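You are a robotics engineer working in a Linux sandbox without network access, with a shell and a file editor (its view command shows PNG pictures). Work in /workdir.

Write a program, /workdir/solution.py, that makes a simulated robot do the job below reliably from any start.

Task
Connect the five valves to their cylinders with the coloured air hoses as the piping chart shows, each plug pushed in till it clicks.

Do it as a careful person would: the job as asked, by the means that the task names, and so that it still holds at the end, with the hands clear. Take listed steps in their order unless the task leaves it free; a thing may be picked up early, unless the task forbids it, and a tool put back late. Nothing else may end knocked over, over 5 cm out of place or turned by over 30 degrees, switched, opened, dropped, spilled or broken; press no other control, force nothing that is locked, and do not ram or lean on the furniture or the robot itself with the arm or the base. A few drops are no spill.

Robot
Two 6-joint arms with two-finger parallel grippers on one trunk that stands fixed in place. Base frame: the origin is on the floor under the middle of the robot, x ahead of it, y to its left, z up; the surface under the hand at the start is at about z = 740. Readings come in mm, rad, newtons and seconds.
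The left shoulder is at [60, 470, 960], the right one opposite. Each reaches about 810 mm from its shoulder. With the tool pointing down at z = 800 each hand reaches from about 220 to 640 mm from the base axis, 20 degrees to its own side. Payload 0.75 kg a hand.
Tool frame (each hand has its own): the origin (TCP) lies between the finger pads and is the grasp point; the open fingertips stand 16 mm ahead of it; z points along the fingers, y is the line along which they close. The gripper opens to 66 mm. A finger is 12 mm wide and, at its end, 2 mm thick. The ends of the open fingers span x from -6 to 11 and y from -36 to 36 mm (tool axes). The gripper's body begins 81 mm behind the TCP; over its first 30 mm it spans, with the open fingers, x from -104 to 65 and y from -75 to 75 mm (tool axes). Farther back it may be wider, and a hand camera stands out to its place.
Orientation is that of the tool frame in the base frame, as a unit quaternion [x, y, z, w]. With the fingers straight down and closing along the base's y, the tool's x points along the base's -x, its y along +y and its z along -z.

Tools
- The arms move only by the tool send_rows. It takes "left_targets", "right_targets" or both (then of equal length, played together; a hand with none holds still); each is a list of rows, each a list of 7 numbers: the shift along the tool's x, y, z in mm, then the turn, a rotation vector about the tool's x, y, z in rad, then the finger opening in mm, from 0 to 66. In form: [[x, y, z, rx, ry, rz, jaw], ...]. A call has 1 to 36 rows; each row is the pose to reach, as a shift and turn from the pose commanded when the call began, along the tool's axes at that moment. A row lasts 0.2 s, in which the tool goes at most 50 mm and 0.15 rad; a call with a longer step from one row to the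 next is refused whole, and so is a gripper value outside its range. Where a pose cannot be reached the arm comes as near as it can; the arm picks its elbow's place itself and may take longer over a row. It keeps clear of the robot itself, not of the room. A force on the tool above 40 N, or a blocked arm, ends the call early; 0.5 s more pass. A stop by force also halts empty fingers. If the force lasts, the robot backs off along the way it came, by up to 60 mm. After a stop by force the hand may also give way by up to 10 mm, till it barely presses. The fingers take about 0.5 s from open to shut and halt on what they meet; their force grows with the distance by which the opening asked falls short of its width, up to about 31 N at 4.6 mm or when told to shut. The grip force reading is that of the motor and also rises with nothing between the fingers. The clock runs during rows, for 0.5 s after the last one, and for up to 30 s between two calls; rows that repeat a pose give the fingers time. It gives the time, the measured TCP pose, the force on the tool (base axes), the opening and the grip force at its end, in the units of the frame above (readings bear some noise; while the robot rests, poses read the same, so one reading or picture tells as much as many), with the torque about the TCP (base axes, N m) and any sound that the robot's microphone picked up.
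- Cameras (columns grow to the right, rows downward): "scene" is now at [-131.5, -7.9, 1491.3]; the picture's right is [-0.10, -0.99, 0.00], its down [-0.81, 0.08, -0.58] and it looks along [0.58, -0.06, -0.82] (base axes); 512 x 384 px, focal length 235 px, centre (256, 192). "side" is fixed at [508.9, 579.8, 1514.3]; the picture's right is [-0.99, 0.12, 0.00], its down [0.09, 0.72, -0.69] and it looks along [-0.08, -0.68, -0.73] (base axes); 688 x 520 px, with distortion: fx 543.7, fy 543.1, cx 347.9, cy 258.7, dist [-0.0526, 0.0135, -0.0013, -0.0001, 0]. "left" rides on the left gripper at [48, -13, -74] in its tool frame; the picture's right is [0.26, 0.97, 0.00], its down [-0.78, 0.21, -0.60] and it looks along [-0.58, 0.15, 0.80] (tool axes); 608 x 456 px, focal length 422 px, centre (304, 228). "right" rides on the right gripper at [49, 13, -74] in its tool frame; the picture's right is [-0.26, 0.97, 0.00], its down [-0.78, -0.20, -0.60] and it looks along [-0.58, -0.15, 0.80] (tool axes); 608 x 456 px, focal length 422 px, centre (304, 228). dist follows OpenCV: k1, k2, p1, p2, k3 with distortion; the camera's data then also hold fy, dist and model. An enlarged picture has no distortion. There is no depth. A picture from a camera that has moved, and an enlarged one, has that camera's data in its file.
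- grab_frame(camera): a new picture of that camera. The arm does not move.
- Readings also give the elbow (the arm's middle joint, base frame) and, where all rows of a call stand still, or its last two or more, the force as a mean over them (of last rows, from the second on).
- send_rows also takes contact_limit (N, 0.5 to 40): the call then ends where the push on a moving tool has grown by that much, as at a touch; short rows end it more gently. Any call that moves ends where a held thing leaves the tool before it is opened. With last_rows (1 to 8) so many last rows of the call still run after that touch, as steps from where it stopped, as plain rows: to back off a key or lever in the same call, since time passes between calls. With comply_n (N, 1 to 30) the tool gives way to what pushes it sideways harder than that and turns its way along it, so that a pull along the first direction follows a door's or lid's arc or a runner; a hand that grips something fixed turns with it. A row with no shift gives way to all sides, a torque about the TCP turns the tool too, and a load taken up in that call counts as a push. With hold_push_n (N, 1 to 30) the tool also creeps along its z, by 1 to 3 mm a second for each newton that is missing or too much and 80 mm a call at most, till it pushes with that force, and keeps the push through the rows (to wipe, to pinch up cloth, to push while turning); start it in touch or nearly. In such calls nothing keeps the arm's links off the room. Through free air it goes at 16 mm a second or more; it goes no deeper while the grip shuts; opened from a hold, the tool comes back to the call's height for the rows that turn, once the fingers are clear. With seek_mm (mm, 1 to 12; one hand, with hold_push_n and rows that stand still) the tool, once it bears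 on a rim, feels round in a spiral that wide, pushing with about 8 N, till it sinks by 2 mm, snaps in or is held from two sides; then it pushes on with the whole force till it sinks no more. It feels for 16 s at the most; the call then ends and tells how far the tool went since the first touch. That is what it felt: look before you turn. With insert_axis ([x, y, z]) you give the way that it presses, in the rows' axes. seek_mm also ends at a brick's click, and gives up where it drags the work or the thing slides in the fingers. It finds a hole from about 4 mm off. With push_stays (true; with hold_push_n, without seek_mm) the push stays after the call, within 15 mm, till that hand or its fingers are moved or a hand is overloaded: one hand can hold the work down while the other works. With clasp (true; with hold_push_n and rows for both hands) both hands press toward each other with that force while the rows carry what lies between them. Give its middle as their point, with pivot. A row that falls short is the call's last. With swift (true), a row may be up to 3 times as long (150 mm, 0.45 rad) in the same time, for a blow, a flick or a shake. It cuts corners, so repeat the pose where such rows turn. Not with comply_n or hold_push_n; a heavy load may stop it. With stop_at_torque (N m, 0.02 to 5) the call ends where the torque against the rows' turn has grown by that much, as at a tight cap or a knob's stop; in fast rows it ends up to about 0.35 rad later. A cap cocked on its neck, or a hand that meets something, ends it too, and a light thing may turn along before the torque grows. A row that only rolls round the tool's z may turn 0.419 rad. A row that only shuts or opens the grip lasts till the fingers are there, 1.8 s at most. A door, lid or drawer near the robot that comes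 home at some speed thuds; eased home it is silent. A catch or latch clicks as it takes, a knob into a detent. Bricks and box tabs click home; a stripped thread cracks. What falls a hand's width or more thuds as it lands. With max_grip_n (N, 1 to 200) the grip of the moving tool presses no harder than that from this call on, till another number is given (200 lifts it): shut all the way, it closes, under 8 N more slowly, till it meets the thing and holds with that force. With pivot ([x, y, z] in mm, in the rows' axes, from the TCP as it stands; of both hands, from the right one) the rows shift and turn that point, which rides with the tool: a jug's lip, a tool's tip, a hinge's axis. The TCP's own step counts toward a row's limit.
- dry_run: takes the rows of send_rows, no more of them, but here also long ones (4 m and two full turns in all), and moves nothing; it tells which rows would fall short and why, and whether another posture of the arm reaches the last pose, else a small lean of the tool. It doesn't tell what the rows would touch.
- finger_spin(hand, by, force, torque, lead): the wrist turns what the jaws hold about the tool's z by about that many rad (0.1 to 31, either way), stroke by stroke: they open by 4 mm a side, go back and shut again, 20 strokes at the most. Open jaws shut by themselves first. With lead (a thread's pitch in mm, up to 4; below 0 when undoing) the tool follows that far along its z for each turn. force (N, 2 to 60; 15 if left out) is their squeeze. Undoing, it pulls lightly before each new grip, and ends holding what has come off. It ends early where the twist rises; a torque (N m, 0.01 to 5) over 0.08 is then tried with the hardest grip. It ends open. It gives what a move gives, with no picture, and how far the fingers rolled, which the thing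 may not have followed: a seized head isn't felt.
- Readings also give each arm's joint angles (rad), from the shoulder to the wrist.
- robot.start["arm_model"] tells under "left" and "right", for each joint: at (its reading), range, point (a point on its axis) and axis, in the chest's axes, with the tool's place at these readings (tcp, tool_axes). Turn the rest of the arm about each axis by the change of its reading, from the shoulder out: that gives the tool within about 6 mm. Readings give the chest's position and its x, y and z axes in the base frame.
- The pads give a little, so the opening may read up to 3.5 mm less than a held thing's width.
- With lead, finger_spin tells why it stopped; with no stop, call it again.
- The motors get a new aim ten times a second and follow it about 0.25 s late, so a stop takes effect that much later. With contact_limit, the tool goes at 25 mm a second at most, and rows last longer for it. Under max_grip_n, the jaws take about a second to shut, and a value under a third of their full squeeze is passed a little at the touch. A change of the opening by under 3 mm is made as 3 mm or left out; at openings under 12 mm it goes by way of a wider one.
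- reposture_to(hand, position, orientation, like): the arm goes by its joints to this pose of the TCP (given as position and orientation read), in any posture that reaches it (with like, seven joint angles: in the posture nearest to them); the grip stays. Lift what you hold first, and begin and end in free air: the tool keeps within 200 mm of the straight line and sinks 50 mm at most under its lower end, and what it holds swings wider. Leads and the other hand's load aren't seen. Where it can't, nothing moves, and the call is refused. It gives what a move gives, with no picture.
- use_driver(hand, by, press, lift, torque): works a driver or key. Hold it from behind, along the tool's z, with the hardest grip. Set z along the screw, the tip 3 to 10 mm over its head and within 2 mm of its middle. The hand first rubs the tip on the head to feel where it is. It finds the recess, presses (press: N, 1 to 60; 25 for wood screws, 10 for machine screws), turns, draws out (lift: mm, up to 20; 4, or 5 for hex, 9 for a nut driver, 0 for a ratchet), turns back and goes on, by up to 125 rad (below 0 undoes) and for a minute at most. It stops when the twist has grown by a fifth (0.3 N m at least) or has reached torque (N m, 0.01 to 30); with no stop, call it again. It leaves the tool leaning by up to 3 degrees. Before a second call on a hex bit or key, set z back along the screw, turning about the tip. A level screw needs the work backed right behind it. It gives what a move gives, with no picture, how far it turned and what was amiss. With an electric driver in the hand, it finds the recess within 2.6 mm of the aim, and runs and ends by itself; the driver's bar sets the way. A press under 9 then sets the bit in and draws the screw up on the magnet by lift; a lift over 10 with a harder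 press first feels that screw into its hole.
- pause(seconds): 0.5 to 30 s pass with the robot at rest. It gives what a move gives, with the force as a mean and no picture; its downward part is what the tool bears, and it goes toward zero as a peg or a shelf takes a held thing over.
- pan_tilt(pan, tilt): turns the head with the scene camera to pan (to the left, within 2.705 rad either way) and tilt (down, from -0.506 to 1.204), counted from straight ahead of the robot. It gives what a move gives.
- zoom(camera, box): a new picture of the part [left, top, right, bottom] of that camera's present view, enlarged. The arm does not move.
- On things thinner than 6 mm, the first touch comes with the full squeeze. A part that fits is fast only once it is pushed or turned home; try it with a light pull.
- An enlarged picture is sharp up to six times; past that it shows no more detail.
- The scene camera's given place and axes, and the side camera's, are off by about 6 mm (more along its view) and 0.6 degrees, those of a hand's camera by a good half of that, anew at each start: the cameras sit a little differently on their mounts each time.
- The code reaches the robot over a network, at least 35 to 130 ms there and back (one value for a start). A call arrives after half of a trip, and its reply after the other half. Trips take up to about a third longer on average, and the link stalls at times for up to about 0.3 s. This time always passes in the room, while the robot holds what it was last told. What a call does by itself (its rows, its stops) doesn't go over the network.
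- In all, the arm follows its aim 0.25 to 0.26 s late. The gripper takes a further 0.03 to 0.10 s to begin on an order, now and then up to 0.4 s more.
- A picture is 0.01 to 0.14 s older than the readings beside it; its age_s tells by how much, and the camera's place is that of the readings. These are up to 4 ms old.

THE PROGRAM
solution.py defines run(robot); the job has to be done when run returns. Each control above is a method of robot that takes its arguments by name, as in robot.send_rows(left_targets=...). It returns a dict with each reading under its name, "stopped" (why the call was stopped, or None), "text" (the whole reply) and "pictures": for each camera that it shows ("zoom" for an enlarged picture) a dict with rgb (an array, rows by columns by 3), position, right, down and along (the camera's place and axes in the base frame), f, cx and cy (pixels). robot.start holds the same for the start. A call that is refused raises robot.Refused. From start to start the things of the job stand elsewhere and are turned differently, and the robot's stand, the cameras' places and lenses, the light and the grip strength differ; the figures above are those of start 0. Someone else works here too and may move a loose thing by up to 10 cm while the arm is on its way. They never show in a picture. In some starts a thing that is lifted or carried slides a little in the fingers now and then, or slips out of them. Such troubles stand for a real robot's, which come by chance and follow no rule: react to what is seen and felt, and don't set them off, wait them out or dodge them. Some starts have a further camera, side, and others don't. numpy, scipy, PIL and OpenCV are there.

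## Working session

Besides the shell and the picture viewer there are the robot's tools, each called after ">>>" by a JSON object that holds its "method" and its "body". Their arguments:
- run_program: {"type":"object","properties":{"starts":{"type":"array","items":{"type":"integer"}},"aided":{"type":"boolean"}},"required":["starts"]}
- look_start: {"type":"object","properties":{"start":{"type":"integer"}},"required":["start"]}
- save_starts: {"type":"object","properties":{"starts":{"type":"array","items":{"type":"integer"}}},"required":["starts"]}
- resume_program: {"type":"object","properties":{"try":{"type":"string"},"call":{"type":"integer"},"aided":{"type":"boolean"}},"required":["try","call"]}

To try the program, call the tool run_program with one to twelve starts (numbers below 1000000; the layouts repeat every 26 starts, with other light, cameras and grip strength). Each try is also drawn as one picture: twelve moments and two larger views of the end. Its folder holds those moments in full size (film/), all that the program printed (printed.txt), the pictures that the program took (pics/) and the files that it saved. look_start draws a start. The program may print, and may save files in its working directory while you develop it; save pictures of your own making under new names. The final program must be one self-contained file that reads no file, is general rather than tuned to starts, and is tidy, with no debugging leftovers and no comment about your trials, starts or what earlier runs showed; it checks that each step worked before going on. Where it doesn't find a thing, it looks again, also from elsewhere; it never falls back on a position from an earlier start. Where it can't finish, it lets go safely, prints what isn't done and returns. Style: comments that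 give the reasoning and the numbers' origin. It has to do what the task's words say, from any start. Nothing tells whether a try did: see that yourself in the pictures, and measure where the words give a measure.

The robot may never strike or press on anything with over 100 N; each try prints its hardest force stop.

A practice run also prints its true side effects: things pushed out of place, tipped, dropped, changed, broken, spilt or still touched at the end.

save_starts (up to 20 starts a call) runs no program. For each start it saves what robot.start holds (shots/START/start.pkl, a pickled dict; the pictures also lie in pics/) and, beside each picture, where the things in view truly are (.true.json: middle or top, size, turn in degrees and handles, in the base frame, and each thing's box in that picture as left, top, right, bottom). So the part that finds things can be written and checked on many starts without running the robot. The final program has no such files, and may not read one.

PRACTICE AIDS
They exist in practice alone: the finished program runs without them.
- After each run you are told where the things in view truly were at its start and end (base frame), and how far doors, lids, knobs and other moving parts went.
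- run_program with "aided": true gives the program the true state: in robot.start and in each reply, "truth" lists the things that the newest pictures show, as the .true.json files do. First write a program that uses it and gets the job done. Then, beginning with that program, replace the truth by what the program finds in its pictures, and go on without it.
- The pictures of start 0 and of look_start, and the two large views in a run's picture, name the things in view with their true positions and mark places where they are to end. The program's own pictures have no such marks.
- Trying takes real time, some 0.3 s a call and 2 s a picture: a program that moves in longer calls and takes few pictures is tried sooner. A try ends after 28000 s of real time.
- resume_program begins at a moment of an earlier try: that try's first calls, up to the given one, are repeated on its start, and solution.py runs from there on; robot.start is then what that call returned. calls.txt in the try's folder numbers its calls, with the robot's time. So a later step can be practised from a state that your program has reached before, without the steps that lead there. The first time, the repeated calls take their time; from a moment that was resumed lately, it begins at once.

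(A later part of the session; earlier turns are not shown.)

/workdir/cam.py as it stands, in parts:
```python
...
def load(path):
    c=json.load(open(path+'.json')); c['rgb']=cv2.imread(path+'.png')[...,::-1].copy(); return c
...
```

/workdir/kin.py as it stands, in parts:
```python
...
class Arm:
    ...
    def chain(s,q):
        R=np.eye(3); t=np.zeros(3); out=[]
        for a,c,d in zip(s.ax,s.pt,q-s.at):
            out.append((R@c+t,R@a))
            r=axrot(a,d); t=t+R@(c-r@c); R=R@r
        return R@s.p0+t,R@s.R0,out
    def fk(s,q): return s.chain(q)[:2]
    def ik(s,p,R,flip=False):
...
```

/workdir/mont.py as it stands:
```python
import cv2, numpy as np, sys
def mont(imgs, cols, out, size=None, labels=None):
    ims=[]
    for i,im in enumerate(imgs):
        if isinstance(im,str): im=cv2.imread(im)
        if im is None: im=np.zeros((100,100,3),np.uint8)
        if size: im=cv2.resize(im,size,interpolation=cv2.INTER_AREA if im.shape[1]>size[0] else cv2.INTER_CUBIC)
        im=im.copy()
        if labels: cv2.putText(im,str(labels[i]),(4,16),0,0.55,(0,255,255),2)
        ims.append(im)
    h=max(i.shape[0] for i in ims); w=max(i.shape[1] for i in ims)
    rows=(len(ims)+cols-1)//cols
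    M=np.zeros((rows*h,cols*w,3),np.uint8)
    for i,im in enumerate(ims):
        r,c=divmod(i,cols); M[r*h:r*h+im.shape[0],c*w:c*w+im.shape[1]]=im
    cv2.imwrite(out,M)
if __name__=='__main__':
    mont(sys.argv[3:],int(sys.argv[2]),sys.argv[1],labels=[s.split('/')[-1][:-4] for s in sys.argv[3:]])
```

```bash
cd /workdir && cat vis.py && cat mfit.py && ls runs runs/008_start0 runs/009_start0 shots/0 shots/0/pics
```

```text
import cv2
import numpy as np
from scipy.spatial.transform import Rotation as Ro
from kin import *
# ---- VIS
LUM, YEL, GRN, PAPER = range(4)
def rotvec(w):
    t=np.linalg.norm(w)
    return np.eye(3) if t<1e-9 else axrot(np.asarray(w)/t,t)
def frame(R=np.eye(3),p=(0,0,0)):
    T=np.eye(4);T[:3,:3]=R;T[:3,3]=p;return T
def inv(T): return frame(T[:3,:3].T,-T[:3,:3].T@T[:3,3])
def apply(T,P): return np.asarray(P,float)@T[:3,:3].T+T[:3,3]
def nudge(x): return frame(rotvec(x[3:6]),x[:3])
def sample(img,uv):
    m=(np.asarray(uv,np.float32)-.5).reshape(-1,uv.shape[-2] if uv.ndim>2 else 1,2)
    out=cv2.remap(img,m[...,0],m[...,1],cv2.INTER_LINEAR,borderMode=cv2.BORDER_REPLICATE)
    return out.reshape(uv.shape[:-1]+img.shape[2:])
class View:
    def __init__(s,pic):
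        s.rgb=np.ascontiguousarray(pic['rgb']);s.f=float(pic['f']);s.c=np.array([pic['cx'],pic['cy']],float)
        s.size=np.array(s.rgb.shape[1::-1])
        s.pose=frame(ortho(np.array([pic['right'],pic['down'],pic['along']],float).T),pic['position'])
        r,g,b=cv2.split(np.log(cv2.GaussianBlur(s.rgb.astype(np.float32),(0,0),.7)+10))
        lum=(r+g+b)/3;yel=(r+g)/2-b
        s.ch=cv2.merge([lum,yel,2*g-r-b,lum+2*(r-b)])
    def pixels(s,P):
        return s.c+s.f*P[...,:2]/np.maximum(P[...,2:],1.)
    def inside(s,uv,m=3): return np.all((uv>m)&(uv<s.size-m),-1)
    def rays(s,uv): return np.concatenate([(np.asarray(uv,float)-s.c)/s.f,np.ones(np.shape(uv)[:-1]+(1,))],-1)
class Edges:
    """Points on edges; `up` points to the side on which the channel is higher."""
    def __init__(s): s.rows=[]
    def add(s,P,T,up,ch,sd,least,tag=0):
        P=np.atleast_2d(P);n=len(P)
        s.rows.append(np.c_[P,np.broadcast_to(T,(n,3)),np.broadcast_to(up,(n,3)),np.tile([ch,sd,least,tag],(n,1))])
    def line(s,a,b,up,ch,sd,least,step=2.5,tag=0):
        a,b=np.array(a,float),np.array(b,float);n=max(2,int(np.linalg.norm(b-a)/step))
        s.add(a+np.outer((np.arange(n)+.5)/n,b-a),unit(b-a),up,ch,sd,least,tag)
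    def table(s): return np.vstack(s.rows)
def place_edges(view,E,T,mask):
    P=apply(T,E[:,:3]);uv=view.pixels(P)
    t=view.pixels(P+.1*E[:,3:6]@T[:3,:3].T)-uv;u=view.pixels(P+.1*E[:,6:9]@T[:3,:3].T)-uv
    n=t[:,::-1]*[1,-1];n/=np.linalg.norm(n,axis=1,keepdims=True)+1e-9
    n*=np.sign((n*u).sum(1))[:,None]
    ok=(P[:,2]>25)&view.inside(uv,4)
    if mask is not None: ok&=sample(mask,uv)==0
    return E[ok],uv[ok],n[ok],view.f/P[ok,2]
def find_edges(view,E,uv,n,reach):
    r=int(np.ceil(2*reach))+6;t=np.arange(-r,r+1)*.5
    side=n[:,::-1]*[1,-1];rows=np.arange(len(E))
    prof=sum(sample(view.ch,uv[:,None]+k*side[:,None]+t[:,None]*n[:,None])[rows,:,E[:,9].astype(int)] for k in(-1,0,1))/3
    step=(prof[:,7:-1]+prof[:,6:-2]+prof[:,5:-3]-prof[:,3:-5]-prof[:,2:-6]-prof[:,1:-7])/3;t=t[4:-4]
    peak=(step[:,1:-1]>=step[:,:-2])&(step[:,1:-1]>step[:,2:])&(step[:,1:-1]>E[:,11:12])
    score=peak*np.minimum(step[:,1:-1]/E[:,11:12],4)*np.exp(-(t[1:-1]/(reach+.5))**2)+peak*1e-3*step[:,1:-1]
    k=score.argmax(1)+1;a,b,c=step[rows,k-1],step[rows,k],step[rows,k+1]
    return t[k]+.25*(a-c)/np.minimum(a-2*b+c,-1e-6),score.max(1)>0
def fit_edges(view,edges,pose,sigma,reaches,mask=None,x=None,keep=None):
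    sigma=np.asarray(sigma,float);x=np.zeros(len(sigma)) if x is None else np.array(x,float)
    H=np.diag(sigma**-2.);good=np.zeros(0,bool);E=np.zeros((0,13))
    for reach in reaches:
        T=pose(x);E,uv,n,scale=place_edges(view,edges(inv(T)[:3,3]),T,mask)
        if len(E)<6: good=np.zeros(len(E),bool);break
        d,found=find_edges(view,E,uv,n,reach);goal=((uv+d[:,None]*n)*n).sum(1)
        sd=np.hypot(E[:,10]*scale,.25)
        off=lambda y:(view.pixels(apply(pose(y),E[:,:3]))*n).sum(1)-goal
        r=off(x);J=np.array([(off(x+e)-r)/e.sum() for e in np.diag(sigma*1e-3)]).T
        dx=np.zeros(len(x))
        for wide in (reach/2,reach/4,reach/8,reach/8):
            e=r+J@dx;tol=np.maximum(1.5*sd,wide)
            w=found/(1+(e/tol)**2)**2/np.maximum(sd,wide/2)**2/4
            H=J.T@(w[:,None]*J)+np.diag(sigma**-2.)
            dx=-np.linalg.solve(H,J.T@(w*r)+x/sigma**2)
        x=x+dx;good=found&(abs(r+J@dx)<2.5*sd)
        if keep is not None: keep[:]=[E,uv,n,d,good]
    return x,np.linalg.inv(H),E,good
def coarse_shift(view,E,T,mask,reach,rolls=(0,)):
    """Shift and roll of the picture that best lays the edges on it; returned as a camera turn."""
    E,uv,n,_=place_edges(view,E,T,mask)
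    if len(E)<6: return np.eye(4)
    sm=cv2.GaussianBlur(view.ch,(0,0),1.5);gy,gx=np.gradient(sm,axis=(0,1))
    if mask is not None: gx,gy=gx*(mask==0)[...,None],gy*(mask==0)[...,None]
    pad=reach+40;G=[[np.pad(g[...,c],pad) for g in(gx,gy)] for c in range(4)]
    best=(-1e9,)
    for roll in rolls:
        r=axrot([0,0,1],roll)[:2,:2];at=((uv-view.c)@r.T+view.c).astype(int)+pad;S=0
        for (u,v),m,e in zip(at,n@r.T,E):
            box=np.s_[v-reach:v+reach+1:2,u-reach:u+reach+1:2];gx,gy=G[int(e[9])]
            along=m[0]*gx[box]+m[1]*gy[box]-abs(m[1]*gx[box]-m[0]*gy[box])
            S=S+np.clip(along*4/e[11],0,1.5)/(e[10]+.2)
        v,u=np.unravel_index(S.argmax(),S.shape)
        best=max(best,(S.max(),2*u-reach,2*v-reach,roll))
    _,du,dv,roll=best
    mid=view.rays(uv.mean(0));k=view.f*(mid@mid)**.75
    return frame(rotvec([-dv/k,du/k,0])@axrot([0,0,1],roll))
PORT_Y=np.array([232.2,166.2,84.6,42.3,0,-42.3,-84.6,-166.2,-232.2,-298.2])
M=dict(ring=9.3,lip=4.4,bore=3.4,face=4.,label_x=8.,label_w=12.,label_z0=23.,label_z1=47.,block=22.5,top=20.,foot=-30.,plate_x=1.,bench=-38.,tag_w=21.,tag_z0=113.5,tag_z1=132.5,lift=-25.,valve_w=16.,valve_z=50.,rear=3.5,rear_r=9.3)
def manifold_edges(eye,M=M,PORT_Y=PORT_Y):
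    E=Edges();X,Y,Z=np.eye(3)
    a=np.arange(24)*np.pi/12;out=np.c_[0*a,np.cos(a),np.sin(a)];tan=np.cross(X,out)
    for i,y in enumerate(PORT_Y):
        c=y*Y;wall=out@unit(eye-c)
        E.add(c+M['ring']*out[wall<0],tan[wall<0],-out[wall<0],YEL,.15,.12,i+1)
        E.add(c+M['rear']*X+M['rear_r']*out[wall>.1],tan[wall>.1],-out[wall>.1],YEL,.3,.12,i+1)
        E.add(c+M['lip']*out,tan,out,YEL,.12,.12,i+1)
        E.add(c+M['bore']*out,tan,out,LUM,.12,.12,i+1)
        def plate(x,w,z0,z1,ch,sd,least):
            for k in(-1,1): E.line((x,y+k*w,z0+1),(x,y+k*w,z1-1),-k*Y,ch,sd,least)
            for k,z in((-1,z0),(1,z1)): E.line((x,y-w+1,z),(x,y+w-1,z),-k*Z,ch,sd,least)
        if 2<=i<=6: plate(M['label_x'],M['label_w'],M['label_z0'],M['label_z1'],PAPER,.15,.1)
        else:
            dz=M['lift']*(i==9)
            plate(M['face'],M['tag_w'],M['tag_z0']+dz,M['tag_z1']+dz,LUM,.25,.2)
            for k in(-1,1):
                if k*(eye[1]-y)<M['block']-2: E.line((M['face'],y+k*M['block'],M['foot']+2),(M['face'],y+k*M['block'],M['top']-4),k*Y,LUM,.4,.1,4)
            E.line((M['face'],y-20,M['foot']),(M['face'],y+20,M['foot']),-Z,LUM,.4,.15,4)
    E.line((M['plate_x'],-335,M['bench']),(M['plate_x'],270,M['bench']),-Z,GRN,.4,.06,4)
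    return E.table()
# ---- END
def draw(view,keep,k=1):
    E,uv,n,d,good=keep;im=(255*(view.rgb[...,::-1]/255.)**.7).astype('uint8');im=cv2.resize(im,None,fx=k,fy=k,interpolation=cv2.INTER_CUBIC)
    for p,g in zip(uv,good): cv2.circle(im,tuple(int(v*16) for v in p*k-.5),int(16*.7),(255,255,0) if g else (0,0,255),-1,cv2.LINE_AA,4)
    return im
from vis import *
import vis,pickle
from mont import mont
from scipy.optimize import least_squares
np.set_printoptions(precision=2,suppress=True,linewidth=200)
C,X=pickle.load(open('sfm.pkl','rb'));O=frame(p=[541.6,-27.4,778.5])
V=[];T=[];N=[]
for c in C:
    n=c['name'].strip('/')
    if n[:3] in('010','017','007','000'): continue
    v=View(c);V.append(v);T.append(inv(v.pose)@O);N.append(n)
def fmask(v):
    m=(cv2.GaussianBlur(v.rgb,(0,0),1.5).max(2)<42).astype('uint8');m=cv2.morphologyEx(m,cv2.MORPH_OPEN,np.ones((15,15)));return cv2.dilate(m,np.ones((7,7)))*255
names=list(M);x=np.array([M[k] for k in names]+list(PORT_Y[[0,1,2,7,8,9]]))
def unpack(x):
    y=x[len(names):];return dict(zip(names,x)),np.array([y[0],y[1],y[2],y[2]/2,0,-y[2]/2,-y[2],y[3],y[4],y[5]])
for it in range(4):
    m,py=unpack(x);obs=[];ims=[]
    for i,v in enumerate(V):
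        keep=[];T0=T[i];mask=fmask(v)
        e,_,_,good=fit_edges(v,lambda eye:manifold_edges(eye,m,py),lambda e:T0@nudge(e),[3,3,3,.02,.02,.02],[5,3] if it==0 else [3,2],mask,keep=keep)
        T[i]=T0@nudge(e);eye=inv(T[i])[:3,3];E=manifold_edges(eye,m,py);E[:,12]=np.arange(len(E))
        E,uv,n,sc=place_edges(v,E,T[i],mask);d,f=find_edges(v,E,uv,n,3)
        obs.append((eye,E[f,12].astype(int),n[f],((uv+d[:,None]*n)*n).sum(1)[f],np.hypot(E[f,10]*sc[f],.25),len(manifold_edges(eye,m,py))));ims.append(draw(v,keep,1))
    # linear in the model numbers
    base=[manifold_edges(o[0],m,py)[:,:3] for o in obs];D=[]
    for o,b in zip(obs,base):
        dd=[]
        for k in range(len(x)):
            y=x.copy();y[k]+=1e-4;e=manifold_edges(o[0],*unpack(y))[:,:3]
            if len(e)!=len(b): y[k]-=2e-4;e=2*b-manifold_edges(o[0],*unpack(y))[:,:3]
            dd.append((e-b)[o[1]]/1e-4 if len(e)==len(b) else 0*b[o[1]])
        D.append(np.array(dd))
    def res(z):
        r=[z[:len(x)]/3,[(x[-4]+z[len(x)-4]-84.6)*100]]
        for i,(o,b,dd,v) in enumerate(zip(obs,base,D,V)):
            P=b[o[1]]+np.tensordot(z[:len(x)],dd,1)
            r.append(((v.pixels(apply(T[i]@nudge(z[len(x)+6*i:][:6]*[1,1,1,.01,.01,.01]),P))*o[2]).sum(1)-o[3])/o[4])
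        return np.concatenate(r)
    z=least_squares(res,np.zeros(len(x)+6*len(V)),loss='cauchy',max_nfev=15).x
    x=x+z[:len(x)]+1e-3;T=[T[i]@nudge(z[len(x)+6*i:][:6]*[1,1,1,.01,.01,.01]) for i in range(len(V))]
    print({k:round(float(v),2) for k,v in unpack(x)[0].items()},unpack(x)[1],np.median(abs(res(z))))
mont([ims[N.index(k)][::-1,::-1] for k in('013_left','020_left','034_right','041_right','046_right','029_left')],3,'v/a.png')
runs:
003_start0
004_start0
005_start0
006_start0
007_start0
008_start0
009_start0

runs/008_start0:
calls.txt
film
film.png
log.pkl
pics
printed.txt
solution.py

runs/009_start0:
calls.txt
film
film.png
pics
printed.txt
rec.pkl
solution.py

shots/0:
pics
start.pkl

shots/0/pics:
000_left.json
000_left.png
000_left.true.json
000_right.json
000_right.png
000_right.true.json
000_scene.json
000_scene.png
000_scene.true.json
000_side.json
000_side.png
000_side.true.json
```

View /workdir/v/a.png

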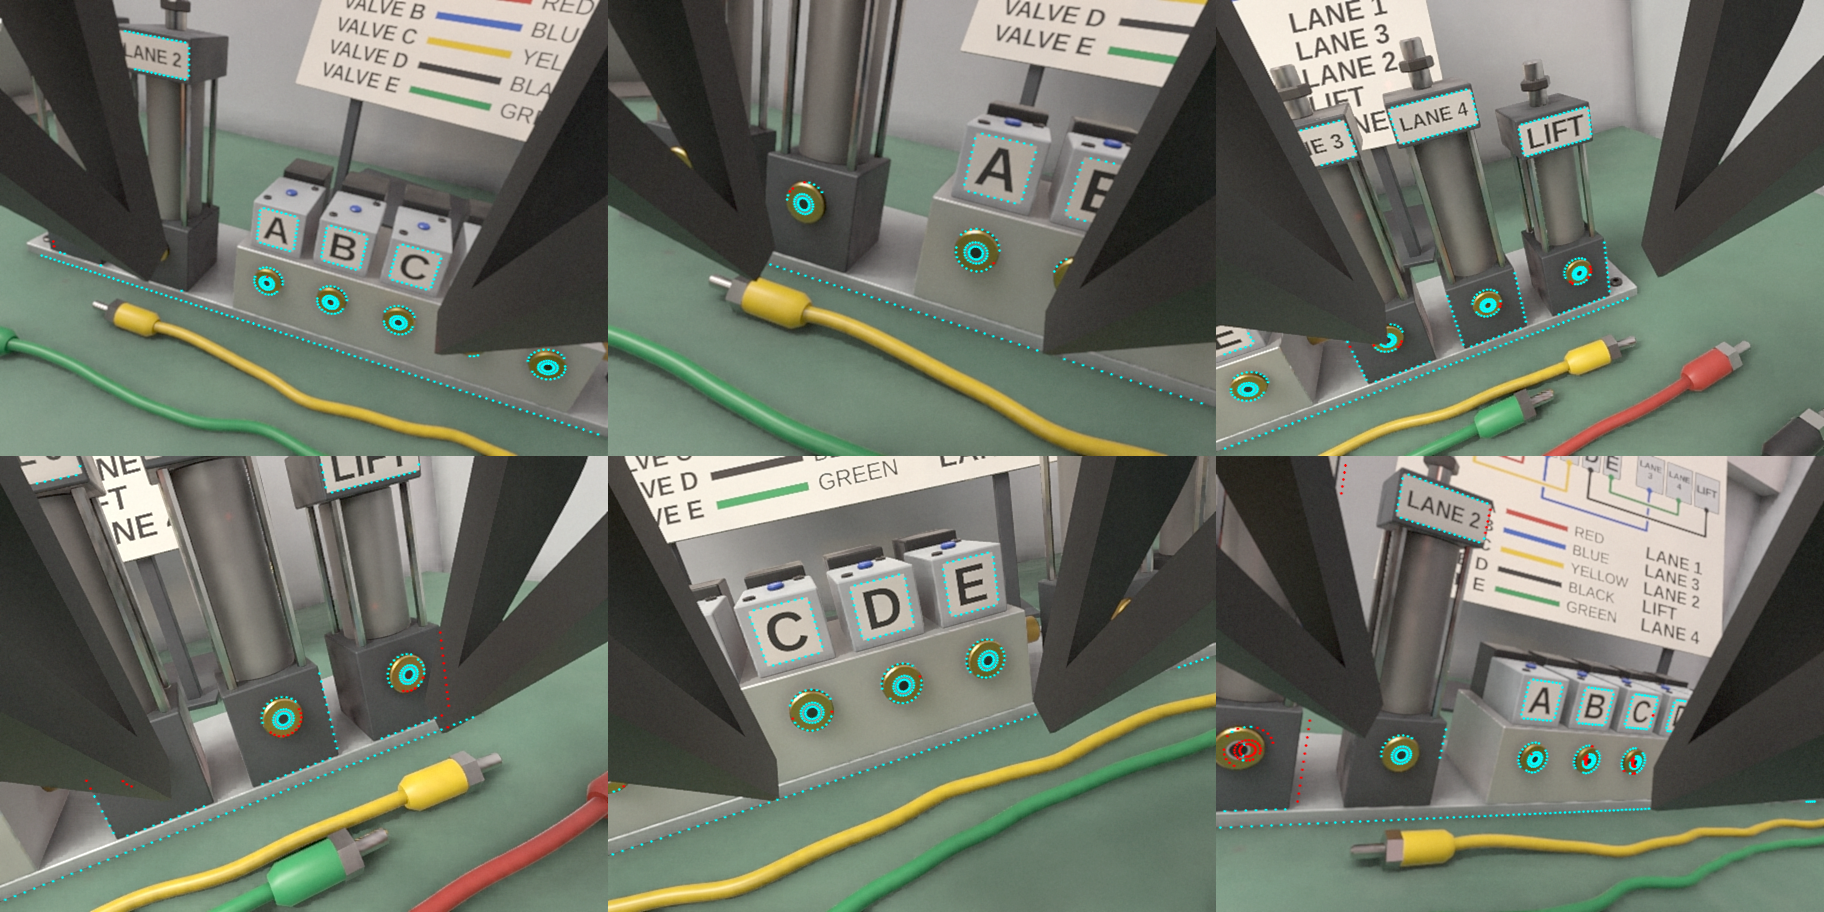

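View /workdir/start0/pics/000_scene.png

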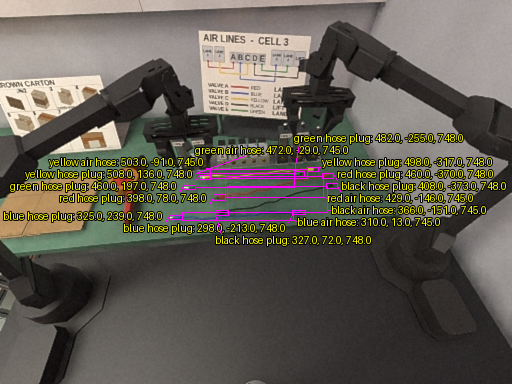

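```bash
cd /workdir && cat runs/008_start0/calls.txt && cat runs/008_start0/printed.txt && tail -40 runs/008_start0/solution.py && cat shots/0/pics/000_scene.true.json | head -80
```

```text
1 3.6 s send_rows
2 3.7 s grab_frame
3 5.3 s send_rows
4 5.3 s grab_frame
5 6.7 s send_rows
6 6.8 s grab_frame
7 9.2 s send_rows
8 10.3 s send_rows
9 12.2 s send_rows
10 12.3 s grab_frame
11 13.5 s send_rows
12 13.5 s grab_frame
13 15.1 s send_rows
14 15.2 s grab_frame
15 15.3 s zoom
16 17.4 s send_rows
17 17.5 s grab_frame
18 19.9 s send_rows
19 20.0 s grab_frame
20 21.4 s send_rows
21 22.5 s send_rows
22 22.6 s grab_frame
23 23.8 s send_rows
24 23.9 s grab_frame
25 25.0 s send_rows
26 25.1 s grab_frame
27 26.3 s send_rows
28 26.3 s grab_frame
29 26.6 s zoom
30 31.0 s send_rows
31 31.1 s grab_frame
32 31.2 s zoom
#1 send_rows real 1.1s t=22.5 pics=[] stop=None
    left at [470.8   0.2 790.1] err [ 0.8  0.2 -6.9] ang [0.4 0.6 0.2] F [0.0, -0.5, -0.3] gap 14.0 31.2 q [1.025, 0.951, 0.0, 1.119, -0.824, 0.817, 1.468]
#2 grab_frame real 0.8s t=None pics=['left'] stop=None
    truth [493.0, 13.0, 775.0] -73.0 91
#3 send_rows real 1.6s t=23.8 pics=[] stop=None
    left at [482.9   2.1 795.6] err [-1.9 -0.1  2. ] ang [-0.  -0.1 -0.4] F [-4.6, 6.6, 0.8] gap 14.0 31.2 q [1.004, 0.951, 0.0, 1.105, -0.826, 0.803, 1.443]
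#4 grab_frame real 0.6s t=None pics=['left'] stop=None
    truth [505.0, 15.0, 781.0] -67.0 92
#5 send_rows real 1.5s t=25.0 pics=[] stop=None
    left at [485.6  -1.7 797.2] err [ 0.7 -3.8  4.1] ang [-0.3 -0.3 -0.3] F [-6.4, 10.0, 2.4] gap 14.0 30.8 q [1.004, 0.962, 0.0, 1.077, -0.82, 0.808, 1.435]
#6 grab_frame real 0.6s t=None pics=['left'] stop=None
    truth [508.0, 11.0, 782.0] -66.0 92
#7 send_rows real 1.7s t=26.3 pics=[] stop=None
    left at [485.3   2.1 793.4] err [ 0.7 -0.2 -0.3] ang [-0.2 -0.1  0. ] F [0.7, -1.8, 0.0] gap 14.0 30.9 q [1.002, 0.962, 0.0, 1.091, -0.826, 0.805, 1.449]
#8 grab_frame real 0.6s t=None pics=['left'] stop=None
    truth [507.0, 15.0, 778.0] -66.0 92
#9 zoom real 1.0s t=None pics=['zoom'] stop=None
#10 send_rows real 6.5s t=31.0 pics=[] stop=stopped in row 3 (left hand): the force on the tool passed its limit at 40 N (the readings are from after the stop); the commanded pose is now the measured one
time_s: 31.0
left_position: [504.7, -1.1, 788.0]
left_orientation: [0.02, 0.943, -0.003, 0.333]
left_wrist_force: [6.5, -10.3, 1.7]
left_mean force: [-11.47, 10.53, 4.37]
left_ft_torque: [0.16, 0.23, 0.29]
left_finger_gap: 13.5
left_gripper_force: 31.2
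left_joint angles: [0.97, 1.044, 0.0, 0.925, -0.723, 0.874, 1.319]
left_elbow: [222.9, 230.9, 1060.1]
right_position: [303.7, -182.6, 1119.7]
right_orientation: [-0.001, 1.0, -0.005, -0.003]
right_wrist_force: [0.5, -0.2, 0.1]
right_mean force: [-0.13, -0.17, -0.06]
right_ft_torque: [-0.04, 0.02, -0.02]
right_finger_gap: 66.0
right_gripper_force: 0.0
right_joint angles: [0.869, 0.091, 0.0, 1.257, -0.002, 1.806, 0.866]
right_elbow: [116.1, -404.0, 1253.2]
left joints allow a turn about the tool's z of: [4.363, -1.745]
the left tool went since the first touch: [5.1, -0.7, -6.4]
chest position: [-0.1, 0.1, 960.0]
chest axes: [[1.0, 0.0, 0.0001], [0.0, 1.0, 0.0], [-0.0001, 0.0, 1.0]]
head pan, tilt: [-0.105, 0.953]
stops so far: 1, the hardest at 40 N
stopped in row 3 (left hand): the force on the tool passed its limit at 40 N (the readings are from after the stop); the commanded pose is now the measured one
#11 grab_frame real 0.7s t=None pics=['left'] stop=None
    truth [523.0, 11.0, 776.0] -55.0 101
#12 zoom real 0.7s t=None pics=['zoom'] stop=None
        r=getattr(s.r,name)(**k)
        if 'left_position' in r: s.last=r
        s.log.append((name,k,r))
        print(f'#{len(s.log)} {name} real {time.time()-t:.1f}s t={r.get("time_s")} pics={list(r.get("pictures",{}))} stop={r.get("stopped")}')
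        return r
    def rows(s,h,p,R,jaw=None,step=30,turn=0.12,hold=1):
        p0,R0=s.pose(h)
        d=R0.T@(np.array(p)-p0); w=Ro.from_matrix(R0.T@R).as_rotvec()
        n=int(max(1,np.ceil(np.linalg.norm(d)/step),np.ceil(np.linalg.norm(w)/turn)))
        if jaw is not None: s.jaw[h]=jaw
        return [[*map(float,d*min(1,i/n)),*map(float,w*min(1,i/n)),float(s.jaw[h])] for i in range(1,n+1+hold)]
    def go(s,h,p,R,jaw=None,step=30,turn=0.12,hold=1,**k):
        r=s.call('send_rows',**{h+'_targets':s.rows(h,p,R,jaw,step,turn,hold)},**k)
        p1,R1=s.pose(h)
        print('   ',h,'at',p1,'err',p1-p,'ang',np.degrees(Ro.from_matrix(R1@R.T).as_rotvec()).round(1),'F',r[h+'_wrist_force'],'gap',r[h+'_finger_gap'],r[h+'_gripper_force'],'q',r[h+'_joint angles'])
        return r
    def save(s): pickle.dump(s.log,open('log.pkl','wb'))
def tplugs(r,col):
    return [t for t in r['truth'] if t['name']==col+' hose plug']
def show(b,col):
    print('    truth',[(t['centre'],t['yaw'],t['tilt']) for t in tplugs(b.last,col)])
def tip(b):
    b.call('grab_frame',camera='left')
    t=max(tplugs(b.last,'blue'),key=lambda t:t['centre'][0]);print('    truth',t['centre'],t['yaw'],t['tilt'])
    return np.array(t['centre'])
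def run(robot):
    b=B(robot)
    R=ori(-3.5,41)
    b.go('left',[470,0,797],R,jaw=0,hold=2)
    for i in range(3):
        c=tip(b);d=np.array([507,15,778.5])-c
        if i and np.abs(d[1:]).max()<1.2: break
        b.go('left',b.pose('left')[0]+d,R,hold=2)
    c=tip(b)
    b.call('zoom',camera='side',box=[260,270,340,330])
    ax=(b.pose('left')[1].T@rot('z',-3.5)@[1,0,0]).tolist()
    r=b.call('send_rows',left_targets=[[0,0,0,0,0,0,0]]*3,hold_push_n=22,seek_mm=5,insert_axis=ax);print(r['text'])
    c=tip(b)
    b.call('zoom',camera='side',box=[260,270,340,330])
    b.save()
{"time_s": 0.0, "things": [{"name": "red air hose", "centre": [429.0, -146.0, 745.0], "corners": [[401.0, 56.0, 748.0], [457.0, -348.0, 748.0], [457.0, -348.0, 748.0], [401.0, 56.0, 748.0]], "top_z": 749.0, "box": [225, 176, 323, 197]}, {"name": "red hose plug", "centre": [398.0, 78.0, 748.0], "size": [16.0, 16.0, 45.0], "yaw": -173.0, "tilt": 90, "foot_top_z": [740.0, 756.0], "box": [213, 194, 225, 200]}, {"name": "red hose plug", "centre": [460.0, -370.0, 748.0], "size": [16.0, 16.0, 45.0], "yaw": -173.0, "tilt": 90, "foot_top_z": [740.0, 756.0], "box": [322, 173, 333, 178]}, {"name": "blue air hose", "centre": [310.0, 13.0, 745.0], "corners": [[299.0, -191.0, 748.0], [299.0, -191.0, 748.0], [324.0, 217.0, 748.0], [324.0, 217.0, 748.0]], "top_z": 749.0, "box": [182, 212, 293, 220]}, {"name": "blue hose plug", "centre": [325.0, 239.0, 748.0], "size": [16.0, 16.0, 45.0], "yaw": -5.0, "tilt": 90, "foot_top_z": [740.0, 756.0], "box": [169, 215, 182, 219]}, {"name": "blue hose plug", "centre": [298.0, -213.0, 748.0], "size": [16.0, 16.0, 45.0], "yaw": 176.0, "tilt": 90, "foot_top_z": [740.0, 756.0], "box": [292, 210, 305, 214]}, {"name": "yellow air hose", "centre": [503.0, -91.0, 745.0], "corners":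 [[507.0, 113.0, 748.0], [499.0, -295.0, 748.0], [499.0, -295.0, 748.0], [507.0, 113.0, 748.0]], "top_z": 749.0, "box": [210, 169, 307, 178]}, {"name": "yellow hose plug", "centre": [508.0, 136.0, 748.0], "size": [16.0, 16.0, 45.0], "yaw": 179.0, "tilt": 90, "foot_top_z": [740.0, 756.0], "box": [199, 175, 211, 179]}, {"name": "yellow hose plug", "centre": [498.0, -317.0, 748.0], "size": [16.0, 16.0, 45.0], "yaw": 178.0, "tilt": 90, "foot_top_z": [740.0, 756.0], "box": [307, 167, 318, 171]}, {"name": "black air hose", "centre": [366.0, -151.0, 745.0], "corners": [[331.0, 50.0, 748.0], [404.0, -351.0, 748.0], [404.0, -351.0, 748.0], [331.0, 50.0, 748.0]], "top_z": 749.0, "box": [227, 186, 327, 212]}, {"name": "black hose plug", "centre": [327.0, 72.0, 748.0], "size": [16.0, 16.0, 45.0], "yaw": -173.0, "tilt": 90, "foot_top_z": [740.0, 756.0], "box": [215, 210, 228, 215]}, {"name": "black hose plug", "centre": [408.0, -373.0, 748.0], "size": [16.0, 16.0, 45.0], "yaw": -171.0, "tilt": 90, "foot_top_z": [740.0, 756.0], "box": [326, 183, 337, 188]}, {"name": "green air hose", "centre": [472.0, -29.0, 745.0], "corners": [[461.0, 175.0, 748.0], [481.0, -233.0, 748.0], [481.0, -233.0, 748.0], [461.0, 175.0, 748.0]], "top_z": 749.0, "box": [195, 173, 294, 187]}, {"name": "green hose plug", "centre": [460.0, 197.0, 748.0], "size": [16.0, 16.0, 45.0], "yaw": -178.0, "tilt": 90, "foot_top_z": [740.0, 756.0], "box": [183, 185, 195, 189]}, {"name": "green hose plug", "centre": [482.0, -255.0, 748.0], "size": [16.0, 16.0, 45.0], "yaw": -178.0, "tilt": 90, "foot_top_z": [740.0, 756.0], "box": [294, 171, 304, 176]}]}
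```

```bash
cd /workdir && sed -n '/^def show/,$p' runs/007_start0/solution.py; cat runs/007_start0/printed.txt | cut -c1-260 | head -60; cat fr2.py; python3 -c "
import pickle
s=pickle.load(open('shots/0/start.pkl','rb'));print(s.keys());print(s['arm_model'])"
```

```text
def show(b,col):
    print('    truth',[(t['centre'],t['yaw'],t['tilt']) for t in tplugs(b.last,col)])
def run(robot):
    b=B(robot)
    R=ori(86,38)
    b.go('left',[328,219,775],R,hold=2)
    b.go('left',[328,219,745],R,hold=1,step=4,contact_limit=8); b.call('grab_frame',camera='left')
    b.call('send_rows',left_targets=[[0,0,0,0,0,0,0]]*2);b.jaw['left']=0
    print(b.last['left_finger_gap'],b.last['left_gripper_force'],b.pose('left')[0])
    b.call('grab_frame',camera='left');show(b,'blue')
    b.go('left',[328,219,830],R,hold=2);b.call('grab_frame',camera='left');show(b,'blue')
    b.call('zoom',camera='side',box=[380,330,520,460])
    b.go('left',[400,100,830],ori(45,38),hold=2);b.call('grab_frame',camera='left');show(b,'blue')
    b.go('left',[440,15,810],ori(0,38),hold=2);b.call('grab_frame',camera='left');show(b,'blue')
    b.go('left',[470,10,785],ori(0,38),hold=2);b.call('grab_frame',camera='left');show(b,'blue')
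    b.call('zoom',camera='side',box=[240,200,480,400])
    b.call('zoom',camera='scene',box=[170,130,340,240])
    b.save()
#1 send_rows real 0.9s t=10.3 pics=[] stop=None
    left at [324.8 224.1 768. ] err [-3.2  5.1 -7. ] ang [ 1.1  1.2 -0.2] F [-0.4, 0.5, -5.3] gap 35.9 0.1 q [0.962, 0.744, 0.0, 1.641, -0.405, 1.351, 2.662]
#2 send_rows real 1.3s t=12.2 pics=[] stop=stopped in row 7 (left hand): the force on the tool changed by as much as was asked; the commanded pose now lies on the row's line, as far along as the tool got
    left at [329.8 217.1 760.3] err [ 1.8 -1.9 15.3] ang [-0.3 -0.4  0.6] F [1.0, -2.6, 2.6] gap 35.6 0.0 q [0.962, 0.763, 0.0, 1.62, -0.407, 1.323, 2.691]
#3 grab_frame real 1.0s t=None pics=['left'] stop=None
#4 send_rows real 1.2s t=13.5 pics=[] stop=None
14.0 30.8 [329.8 216.9 760. ]
#5 grab_frame real 0.5s t=None pics=['left'] stop=None
    truth [([324.0, 239.0, 748.0], -162.0, 90), ([297.0, -213.0, 748.0], 176.0, 90)]
#6 send_rows real 2.1s t=15.1 pics=[] stop=None
    left at [327.2 220.8 822.9] err [-0.8  1.8 -7.1] ang [ 0.8  0.8 -0.1] F [1.0, -1.8, -6.0] gap 14.0 30.6 q [0.962, 0.623, 0.0, 1.634, -0.396, 1.457, 2.62]
#7 grab_frame real 0.6s t=None pics=['left'] stop=None
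    truth [([321.0, 243.0, 811.0], 153.0, 91), ([298.0, -202.0, 748.0], -3.0, 90)]
#8 zoom real 0.8s t=None pics=['zoom'] stop=None
#9 send_rows real 3.0s t=17.4 pics=[] stop=None
    left at [400.9 103.6 839. ] err [0.9 3.6 9. ] ang [-0.8 -0.4  0.6] F [-4.7, 7.3, 1.6] gap 14.0 30.6 q [1.059, 0.77, 0.0, 1.276, -0.649, 1.349, 2.089]
#10 grab_frame real 1.1s t=None pics=['left'] stop=None
    truth [([410.0, 126.0, 823.0], -92.0, 88), ([285.0, -281.0, 747.0], 179.0, 90)]
#11 send_rows real 3.7s t=19.9 pics=[] stop=None
    left at [436.8  12.9 811.9] err [-3.2 -2.1  1.9] ang [ 0.3 -0.  -0.5] F [-5.3, 7.5, 3.1] gap 14.0 31.5 q [1.065, 0.834, 0.0, 1.253, -0.785, 0.866, 1.522]
#12 grab_frame real 0.7s t=None pics=['left'] stop=None
    truth [([457.0, 26.0, 796.0], -111.0, 89), ([281.0, -300.0, 747.0], -171.0, 90)]
#13 send_rows real 1.6s t=21.4 pics=[] stop=None
    left at [471.   10.7 785.1] err [1.  0.7 0.1] ang [-0.1 -0.2  0.3] F [-6.7, 9.3, 4.2] gap 14.0 31.2 q [1.011, 0.951, 0.0, 1.121, -0.773, 0.845, 1.48]
#14 grab_frame real 0.5s t=None pics=['left'] stop=None
    truth [([491.0, 24.0, 769.0], -105.0, 89), ([279.0, -300.0, 747.0], -174.0, 90)]
#15 zoom real 0.7s t=None pics=['zoom'] stop=None
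#16 zoom real 0.4s t=None pics=['zoom'] stop=None
from kin import *
import pickle,sys
from scipy.optimize import least_squares
np.set_printoptions(precision=2,suppress=True,linewidth=200)
s=pickle.load(open('shots/0/start.pkl','rb'))
rec=pickle.load(open('runs/009_start0/rec.pkl','rb'));h='left';A=Arm(s,h)
D=[]
for r in rec[1:]:
    qc=A.ik(*r['cmd']);qm=np.array(r[h+'_joint angles'])[Arm.J]
    D.append(np.r_[(qc-qm),r[h+'_mean force'],r[h+'_ft_torque']])
D=np.array(D);X=np.c_[D[:,:6],np.ones(len(D))]
B=np.linalg.lstsq(X,D[:,6:],rcond=None)[0];print(B.T,(X@B-D[:,6:]).std(0))
pm,_,ch=A.chain(qm);Jv=np.array([np.cross(a,(pm-c)/1000) for c,a in ch]).T;Jw=np.array([a for c,a in ch]).T
print('Jv^T F per lag');print(Jv.T@B.T[:3,:6]);print('full');print(Jv.T@B.T[:3,:6]+Jw.T@B.T[3:,:6])
print('pinv');print(np.linalg.pinv(Jv.T));print(np.linalg.inv(np.r_[Jv,Jw].T))
dict_keys(['stopped', 'text', 'time_s', 'left_position', 'left_orientation', 'left_wrist_force', 'left_ft_torque', 'left_finger_gap', 'left_gripper_force', 'left_joint angles', 'left_elbow', 'right_position', 'right_orientation', 'right_wrist_force', 'right_ft_torque', 'right_finger_gap', 'right_gripper_force', 'right_joint angles', 'right_elbow', 'chest position', 'chest axes', 'head pan, tilt', 'pictures', 'arm_model'])
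{'left': {'at': [1.05226, 0.26075, 0.0, 1.14197, 0.00279, 1.75388, 1.04859], 'range': [[-3.05433, 3.05433], [-1.81514, 1.22173], [0.0, 0.0], [0.03491, 3.10669], [-3.05433, 3.05433], [-1.8326, 2.19911], [-3.05433, 3.05433]], 'point': [[60.0, 470.0, -48.1], [60.0, 470.0, 0.0], [60.0, 470.0, 0.0], [126.9, 352.8, 274.5], [224.6, 181.6, 307.9], [273.4, 95.9, 324.6], [272.4, 97.2, 219.9]], 'axis': [[0.0, 0.0, -1.0], [0.8686, 0.4956, 0.0], [0.0, 0.0, 0.0], [0.8686, 0.4956, 0.0], [-0.4886, 0.8564, -0.1671], [0.8688, 0.4952, -0.0027], [0.0098, -0.0118, 0.9999]], 'slides': [False, False, False, False, False, False, False], 'tcp': [271.5, 98.3, 124.9], 'tool_axes': [[-1.0, 0.0034, 0.0091], [0.0035, 0.9999, 0.0118], [-0.009, 0.0118, -0.9999]]}, 'right': {'at': [0.8697, 0.09128, 0.0, 1.25768, -0.00262, 1.80676, 0.86586], 'range': [[-3.05433, 3.05433], [-1.81514, 1.22173], [0.0, 0.0], [0.03491, 3.10669], [-3.05433, 3.05433], [-1.8326, 2.19911], [-3.05433, 3.05433]], 'point': [[60.0, -470.0, -48.0], [60.0, -470.0, 0.0], [60.0, -470.0, 0.0], [115.9, -403.8, 293.3], [241.7, -254.7, 337.4], [304.6, -180.2, 359.4], [303.9, -181.5, 254.6]], 'axis': [[0.0, 0.0, 1.0], [-0.7642, 0.645, 0.0], [0.0, 0.0, 0.0], [-0.7642, 0.645, 0.0], [0.6292, 0.7454, 0.2202], [-0.7638, 0.6454, -0.0026], [-0.0071, -0.0124, -0.9999]], 'slides': [False, False, False, False, False, False, False], 'tcp': [303.3, -182.7, 159.7], 'tool_axes': [[-1.0, -0.0024, 0.0063], [-0.0025, 0.9999, -0.0124], [-0.0063, -0.0124, -0.9999]]}}
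```

```bash
cd /workdir && python3 - <<'E'
import pickle
s=pickle.load(open('shots/0/start.pkl','rb'))
open('start0_model.py','w').write('START0='+repr({k:s[k] for k in('arm_model','chest axes','chest position')})+'\n')
E
cat > lib1.py <<'E'
import numpy as np, cv2, pickle, time
from scipy.spatial.transform import Rotation as Ro
np.set_printoptions(precision=1,suppress=True,linewidth=200)
def rot(ax,deg): return Ro.from_euler(ax,deg,degrees=True).as_matrix()
DOWN=np.diag([-1.,1,-1])
def ori(yaw,tilt,roll=0): return rot('z',yaw)@rot('y',-tilt)@DOWN@rot('z',roll)
LOG=[]
def save(): pickle.dump(LOG,open('log.pkl','wb'))
class H:
    def __init__(s,robot,h):
        s.r=robot;s.h=h;s.A=Arm(robot.start if 'arm_model' in robot.start else START0,h);s.last=robot.start;s.jaw=66;s.cmd=None;s.tag=''
    def note(s,r):
        s.last=r;h=s.h
        s.q=np.array(r[h+'_joint angles'])[Arm.J];s.p=np.array(r[h+'_position']);s.R=Ro.from_quat(r[h+'_orientation']).as_matrix()
        s.qc=s.A.ik(*s.cmd);s.F=np.array(r.get(h+'_mean force',r[h+'_wrist_force']))
        LOG.append(dict(kind='move',h=h,tag=s.tag,cmd=s.cmd,qc=s.qc,q=s.q,p=s.p,R=s.R,F=s.F,M=r[h+'_ft_torque'],gap=r[h+'_finger_gap'],stop=r['stopped'],text=r['text'],truth=r.get('truth')))
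        if r['stopped']: print('STOP',r['stopped'][:150])
        for l in r['text'].split('\n'):
            if 'sound' in l or 'click' in l: print('SOUND',l,{k:v for k,v in r.items() if 'sound' in k})
        return r
    def repost(s,p,R):
        s.cmd=(np.array(p,float),R)
        return s.note(s.r.reposture_to(hand=s.h,position=list(map(float,p)),orientation=Ro.from_matrix(R).as_quat().tolist()))
    def send(s,poses,jaw=None,hold=2,**k):
        if jaw is not None: s.jaw=jaw
        p0,R0=s.cmd
        rows=[[*map(float,R0.T@(p-p0)),*map(float,Ro.from_matrix(R0.T@R).as_rotvec()),float(s.jaw)] for p,R in poses]
        r=s.r.send_rows(**{s.h+'_targets':rows+rows[-1:]*hold},**k);s.cmd=poses[-1]
        if r['stopped'] and 'measured one' in r['stopped']: s.cmd=(np.array(r[s.h+'_position']),Ro.from_quat(r[s.h+'_orientation']).as_matrix())
        return s.note(r)
    def line(s,p,R=None,step=30,turn=.12,**k):
        p0,R0=s.cmd;R=R0 if R is None else R;p=np.array(p,float);w=Ro.from_matrix(R@R0.T).as_rotvec()
        n=int(max(1,np.ceil(np.linalg.norm(p-p0)/step),np.ceil(np.linalg.norm(w)/turn)))
        return s.send([(p0+(p-p0)*i/n,Ro.from_rotvec(w*i/n).as_matrix()@R0) for i in range(1,n+1)],**k)
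    def joints(s,q,n=1,**k):
        return s.send([s.A.fk(s.qc+(q-s.qc)*i/n) for i in range(1,n+1)],**k)
    def jac(s,pt=None,q=None):
        p,R,ch=s.A.chain(s.q if q is None else q);pt=p if pt is None else pt
        return np.array([np.r_[np.cross(a,pt-c),a] for c,a in ch]).T
    def look(s,cam=None,box=None):
        r=s.r.zoom(camera=cam or s.h,box=box) if box else s.r.grab_frame(camera=cam or s.h)
        LOG.append(dict(kind='pic',h=s.h,cam=cam or s.h,tag=s.tag,pic=list(r['pictures'].values())[0],q=s.q,p=s.p,R=s.R,truth=r.get('truth'),gap=s.last[s.h+'_finger_gap']));s.truth=r.get('truth');return r
    def show(s): print(s.tag,'p',s.p,'lag',(s.qc-s.q)*1e3,'F',s.F,'M',s.last[s.h+'_ft_torque'],'gap',s.last[s.h+'_finger_gap'])
E
cat > mk.sh <<'E'
#!/bin/bash
cat kin.py start0_model.py lib1.py "$@" > solution.py
E
cat > e2.py <<'E'
def run(robot):
    b=H(robot,'left')
    for p,R in(([400,190,800],ori(0,38)),([400,190,800],ori(-40,15))):
        b.tag='free';b.repost([380,170,860],R);b.line(p);b.look();b.show()
        b.tag='down';z=p[2]
        for i in range(14):
            z-=10;b.line([p[0],p[1],z],step=5)
            if b.F[2]>14: break
        b.look();b.show();q0=b.qc.copy()
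        for j,a in((0,.04),(2,.03),(3,.06),(4,.05),(5,.1),(1,.02)):
            for k in(1,-1):
                q=q0.copy();q[j]+=k*a;b.tag=f'j{j}{k:+d}';b.joints(q,2,hold=4);b.look();b.show()
        b.line([380,170,860])
    save()
E
./mk.sh e2.py
```

```text
(no output)
```

>>> {"method": "run_program", "body": {"starts": [0]}}

```text
start 0: the program ran to its end; ended at 67 s after 67 calls; force stops 2, the hardest at 46 N; side effects: none; picture: runs/010_start0/film.png
truly, at the start (base frame, mm): red air hose middle [429.0, -146.0, 745.0]; red hose plug middle [398.0, 78.0, 748.0], turned -173.0 degrees; red hose plug middle [460.0, -370.0, 748.0], turned -173.0 degrees; blue air hose middle [310.0, 13.0, 745.0]; blue hose plug middle [325.0, 239.0, 748.0], turned -5.0 degrees; blue hose plug middle [298.0, -213.0, 748.0], turned 176.0 degrees; yellow air hose middle [503.0, -91.0, 745.0]; yellow hose plug middle [508.0, 136.0, 748.0], turned 179.0 degrees; yellow hose plug middle [498.0, -317.0, 748.0], turned 178.0 degrees; black air hose middle [366.0, -151.0, 745.0]; black hose plug middle [327.0, 72.0, 748.0], turned -173.0 degrees; black hose plug middle [408.0, -373.0, 748.0], turned -171.0 degrees; green air hose middle [472.0, -29.0, 745.0]; green hose plug middle [460.0, 197.0, 748.0], turned -178.0 degrees; green hose plug middle [482.0, -255.0, 748.0], turned -178.0 degrees
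truly, at the end (base frame, mm): red air hose middle [429.0, -146.0, 745.0]; red hose plug middle [398.0, 78.0, 748.0], turned -173.0 degrees; red hose plug middle [460.0, -370.0, 748.0], turned -173.0 degrees; blue air hose middle [310.0, 13.0, 745.0]; blue hose plug middle [325.0, 239.0, 748.0], turned -5.0 degrees; blue hose plug middle [298.0, -213.0, 748.0], turned 176.0 degrees; yellow air hose middle [503.0, -91.0, 745.0]; yellow hose plug middle [508.0, 136.0, 748.0], turned 179.0 degrees; yellow hose plug middle [498.0, -317.0, 748.0], turned 178.0 degrees; black air hose middle [366.0, -151.0, 745.0]; black hose plug middle [327.0, 72.0, 748.0], turned -173.0 degrees; black hose plug middle [408.0, -373.0, 748.0], turned -171.0 degrees; green air hose middle [472.0, -29.0, 745.0]; green hose plug middle [460.0, 197.0, 748.0], turned -178.0 degrees; green hose plug middle [482.0, -255.0, 748.0], turned -178.0 degrees; red tape gun middle [459.0, 427.0, 769.0], turned 5.0 degrees
 -29.   33.4] F [-11.7  10.7  25.7] M [1.48, 0.11, 0.76] gap 66.0
j5+1 p [404.2 197.8 761.7] lag [17.1  6.8 -9.6 10.3 -5.  26.4] F [-3.5  6.  14.5] M [0.39, 0.26, -0.02] gap 66.0
j5-1 p [403.  195.5 760.6] lag [ 12.2   2.8  -4.6   1.2  -5.  -23.5] F [-1.3  5.  10.1] M [-0.46, 0.03, -0.09] gap 65.5
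j1+1 p [401.7 195.2 759.6] lag [  7.1  19.8  -4.6   3.3 -10.   20.4] F [-8.4  9.  24.4] M [-0.26, 0.07, -0.51] gap 65.0
j1-1 p [401.8 194.9 759.9] lag [  7.1 -20.2  -2.6  -5.7 -10.   22.4] F [-0.5  2.2  1.1] M [0.32, -0.18, 0.03] gap 66.0
free p [398.6 189.5 798.1] lag [ -5.1  -4.1   1.5   7.6  -6.  -12.4] F [ 1.  -1.1  2.9] M [0.17, 0.16, -0.05] gap 66.0
down p [399.  191.1 758.6] lag [ -1.1  25.1  -4.1   7.3 -25.5 -36.3] F [-13.8   9.2  34.2] M [1.53, -0.07, 0.62] gap 65.8
STOP stopped in row 2 (left hand): the force on the tool passed its limit at 46 N (the readings are from after the stop); the commanded pose is now the mea
j0+1 p [398.7 190.8 759. ] lag [ 1.9  0.3 -1.3 -2.1  1.2  4. ] F [-2.2  0.8  5. ] M [0.13, -0.16, 0.21] gap 65.8
j0-1 p [399.8 191.7 759. ] lag [-34.1  26.   -5.8 -15.7 -19.7 -29.3] F [-17.3   4.6  26.7] M [1.05, 0.27, 0.69] gap 64.7
j2+1 p [397.6 191.6 758.7] lag [-0.1 30.  10.2 -8.7 -4.7  6.7] F [-4.4  2.1 22.6] M [0.74, -0.17, 0.36] gap 65.5
STOP stopped in row 4 (left hand): the force on the tool passed its limit at 40 N (the readings are from after the stop); the commanded pose is now the mea
j2-1 p [401.1 189.5 759.3] lag [-0.1 -1.6  1.  -2.4 -1.3  3.9] F [-23.1  17.3  27.6] M [0.15, 0.04, 0.08] gap 65.8
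j3+1 p [401.9 189.6 759.5] lag [ 10.9  25.   -1.8  13.3 -11.7 -12.3] F [-3.4  4.1 18.8] M [0.95, 0.01, 0.26] gap 66.0
j3-1 p [399.4 189.8 758.1] lag [ -8.1  23.   -7.8 -17.7 -11.8 -12.3] F [-9.4  4.1 16.4] M [0.45, -0.12, 0.47] gap 65.5
j4+1 p [398.5 190.6 758.7] lag [-0.1 23.   3.2 -2.7  9.3 38.7] F [ 1.4 -1.   6.9] M [0.02, -0.41, -0.24] gap 66.0
j4-1 p [401.6 189.5 759.3] lag [  3.9  28.1 -15.8 -15.7 -35.7 -34.3] F [-18.3  12.1  30.4] M [1.39, 0.22, 0.98] gap 65.8
j5+1 p [402.5 188.7 759.6] lag [ 1.9 26.1 -7.9 -1.7  2.3 16.7] F [-6.6  5.  13.3] M [0.29, -0.28, 0.14] gap 65.8
j5-1 p [398.6 190.7 758.3] lag [  1.9  25.   -8.8 -11.7 -14.8 -31.3] F [-11.1   6.9  21.7] M [0.82, -0.31, 0.61] gap 65.8
j1+1 p [400.5 189.8 758.5] lag [  1.9  43.   -5.8  -6.7 -11.7   5.7] F [-12.    9.2  31.4] M [1.2, -0.16, 0.41] gap 65.8
j1-1 p [400.5 189.6 758.8] lag [ -0.1   5.   -5.8   2.3 -11.7 -10.3] F [-5.2  3.8  7.5] M [0.24, -0.03, 0.28] gap 65.8
```

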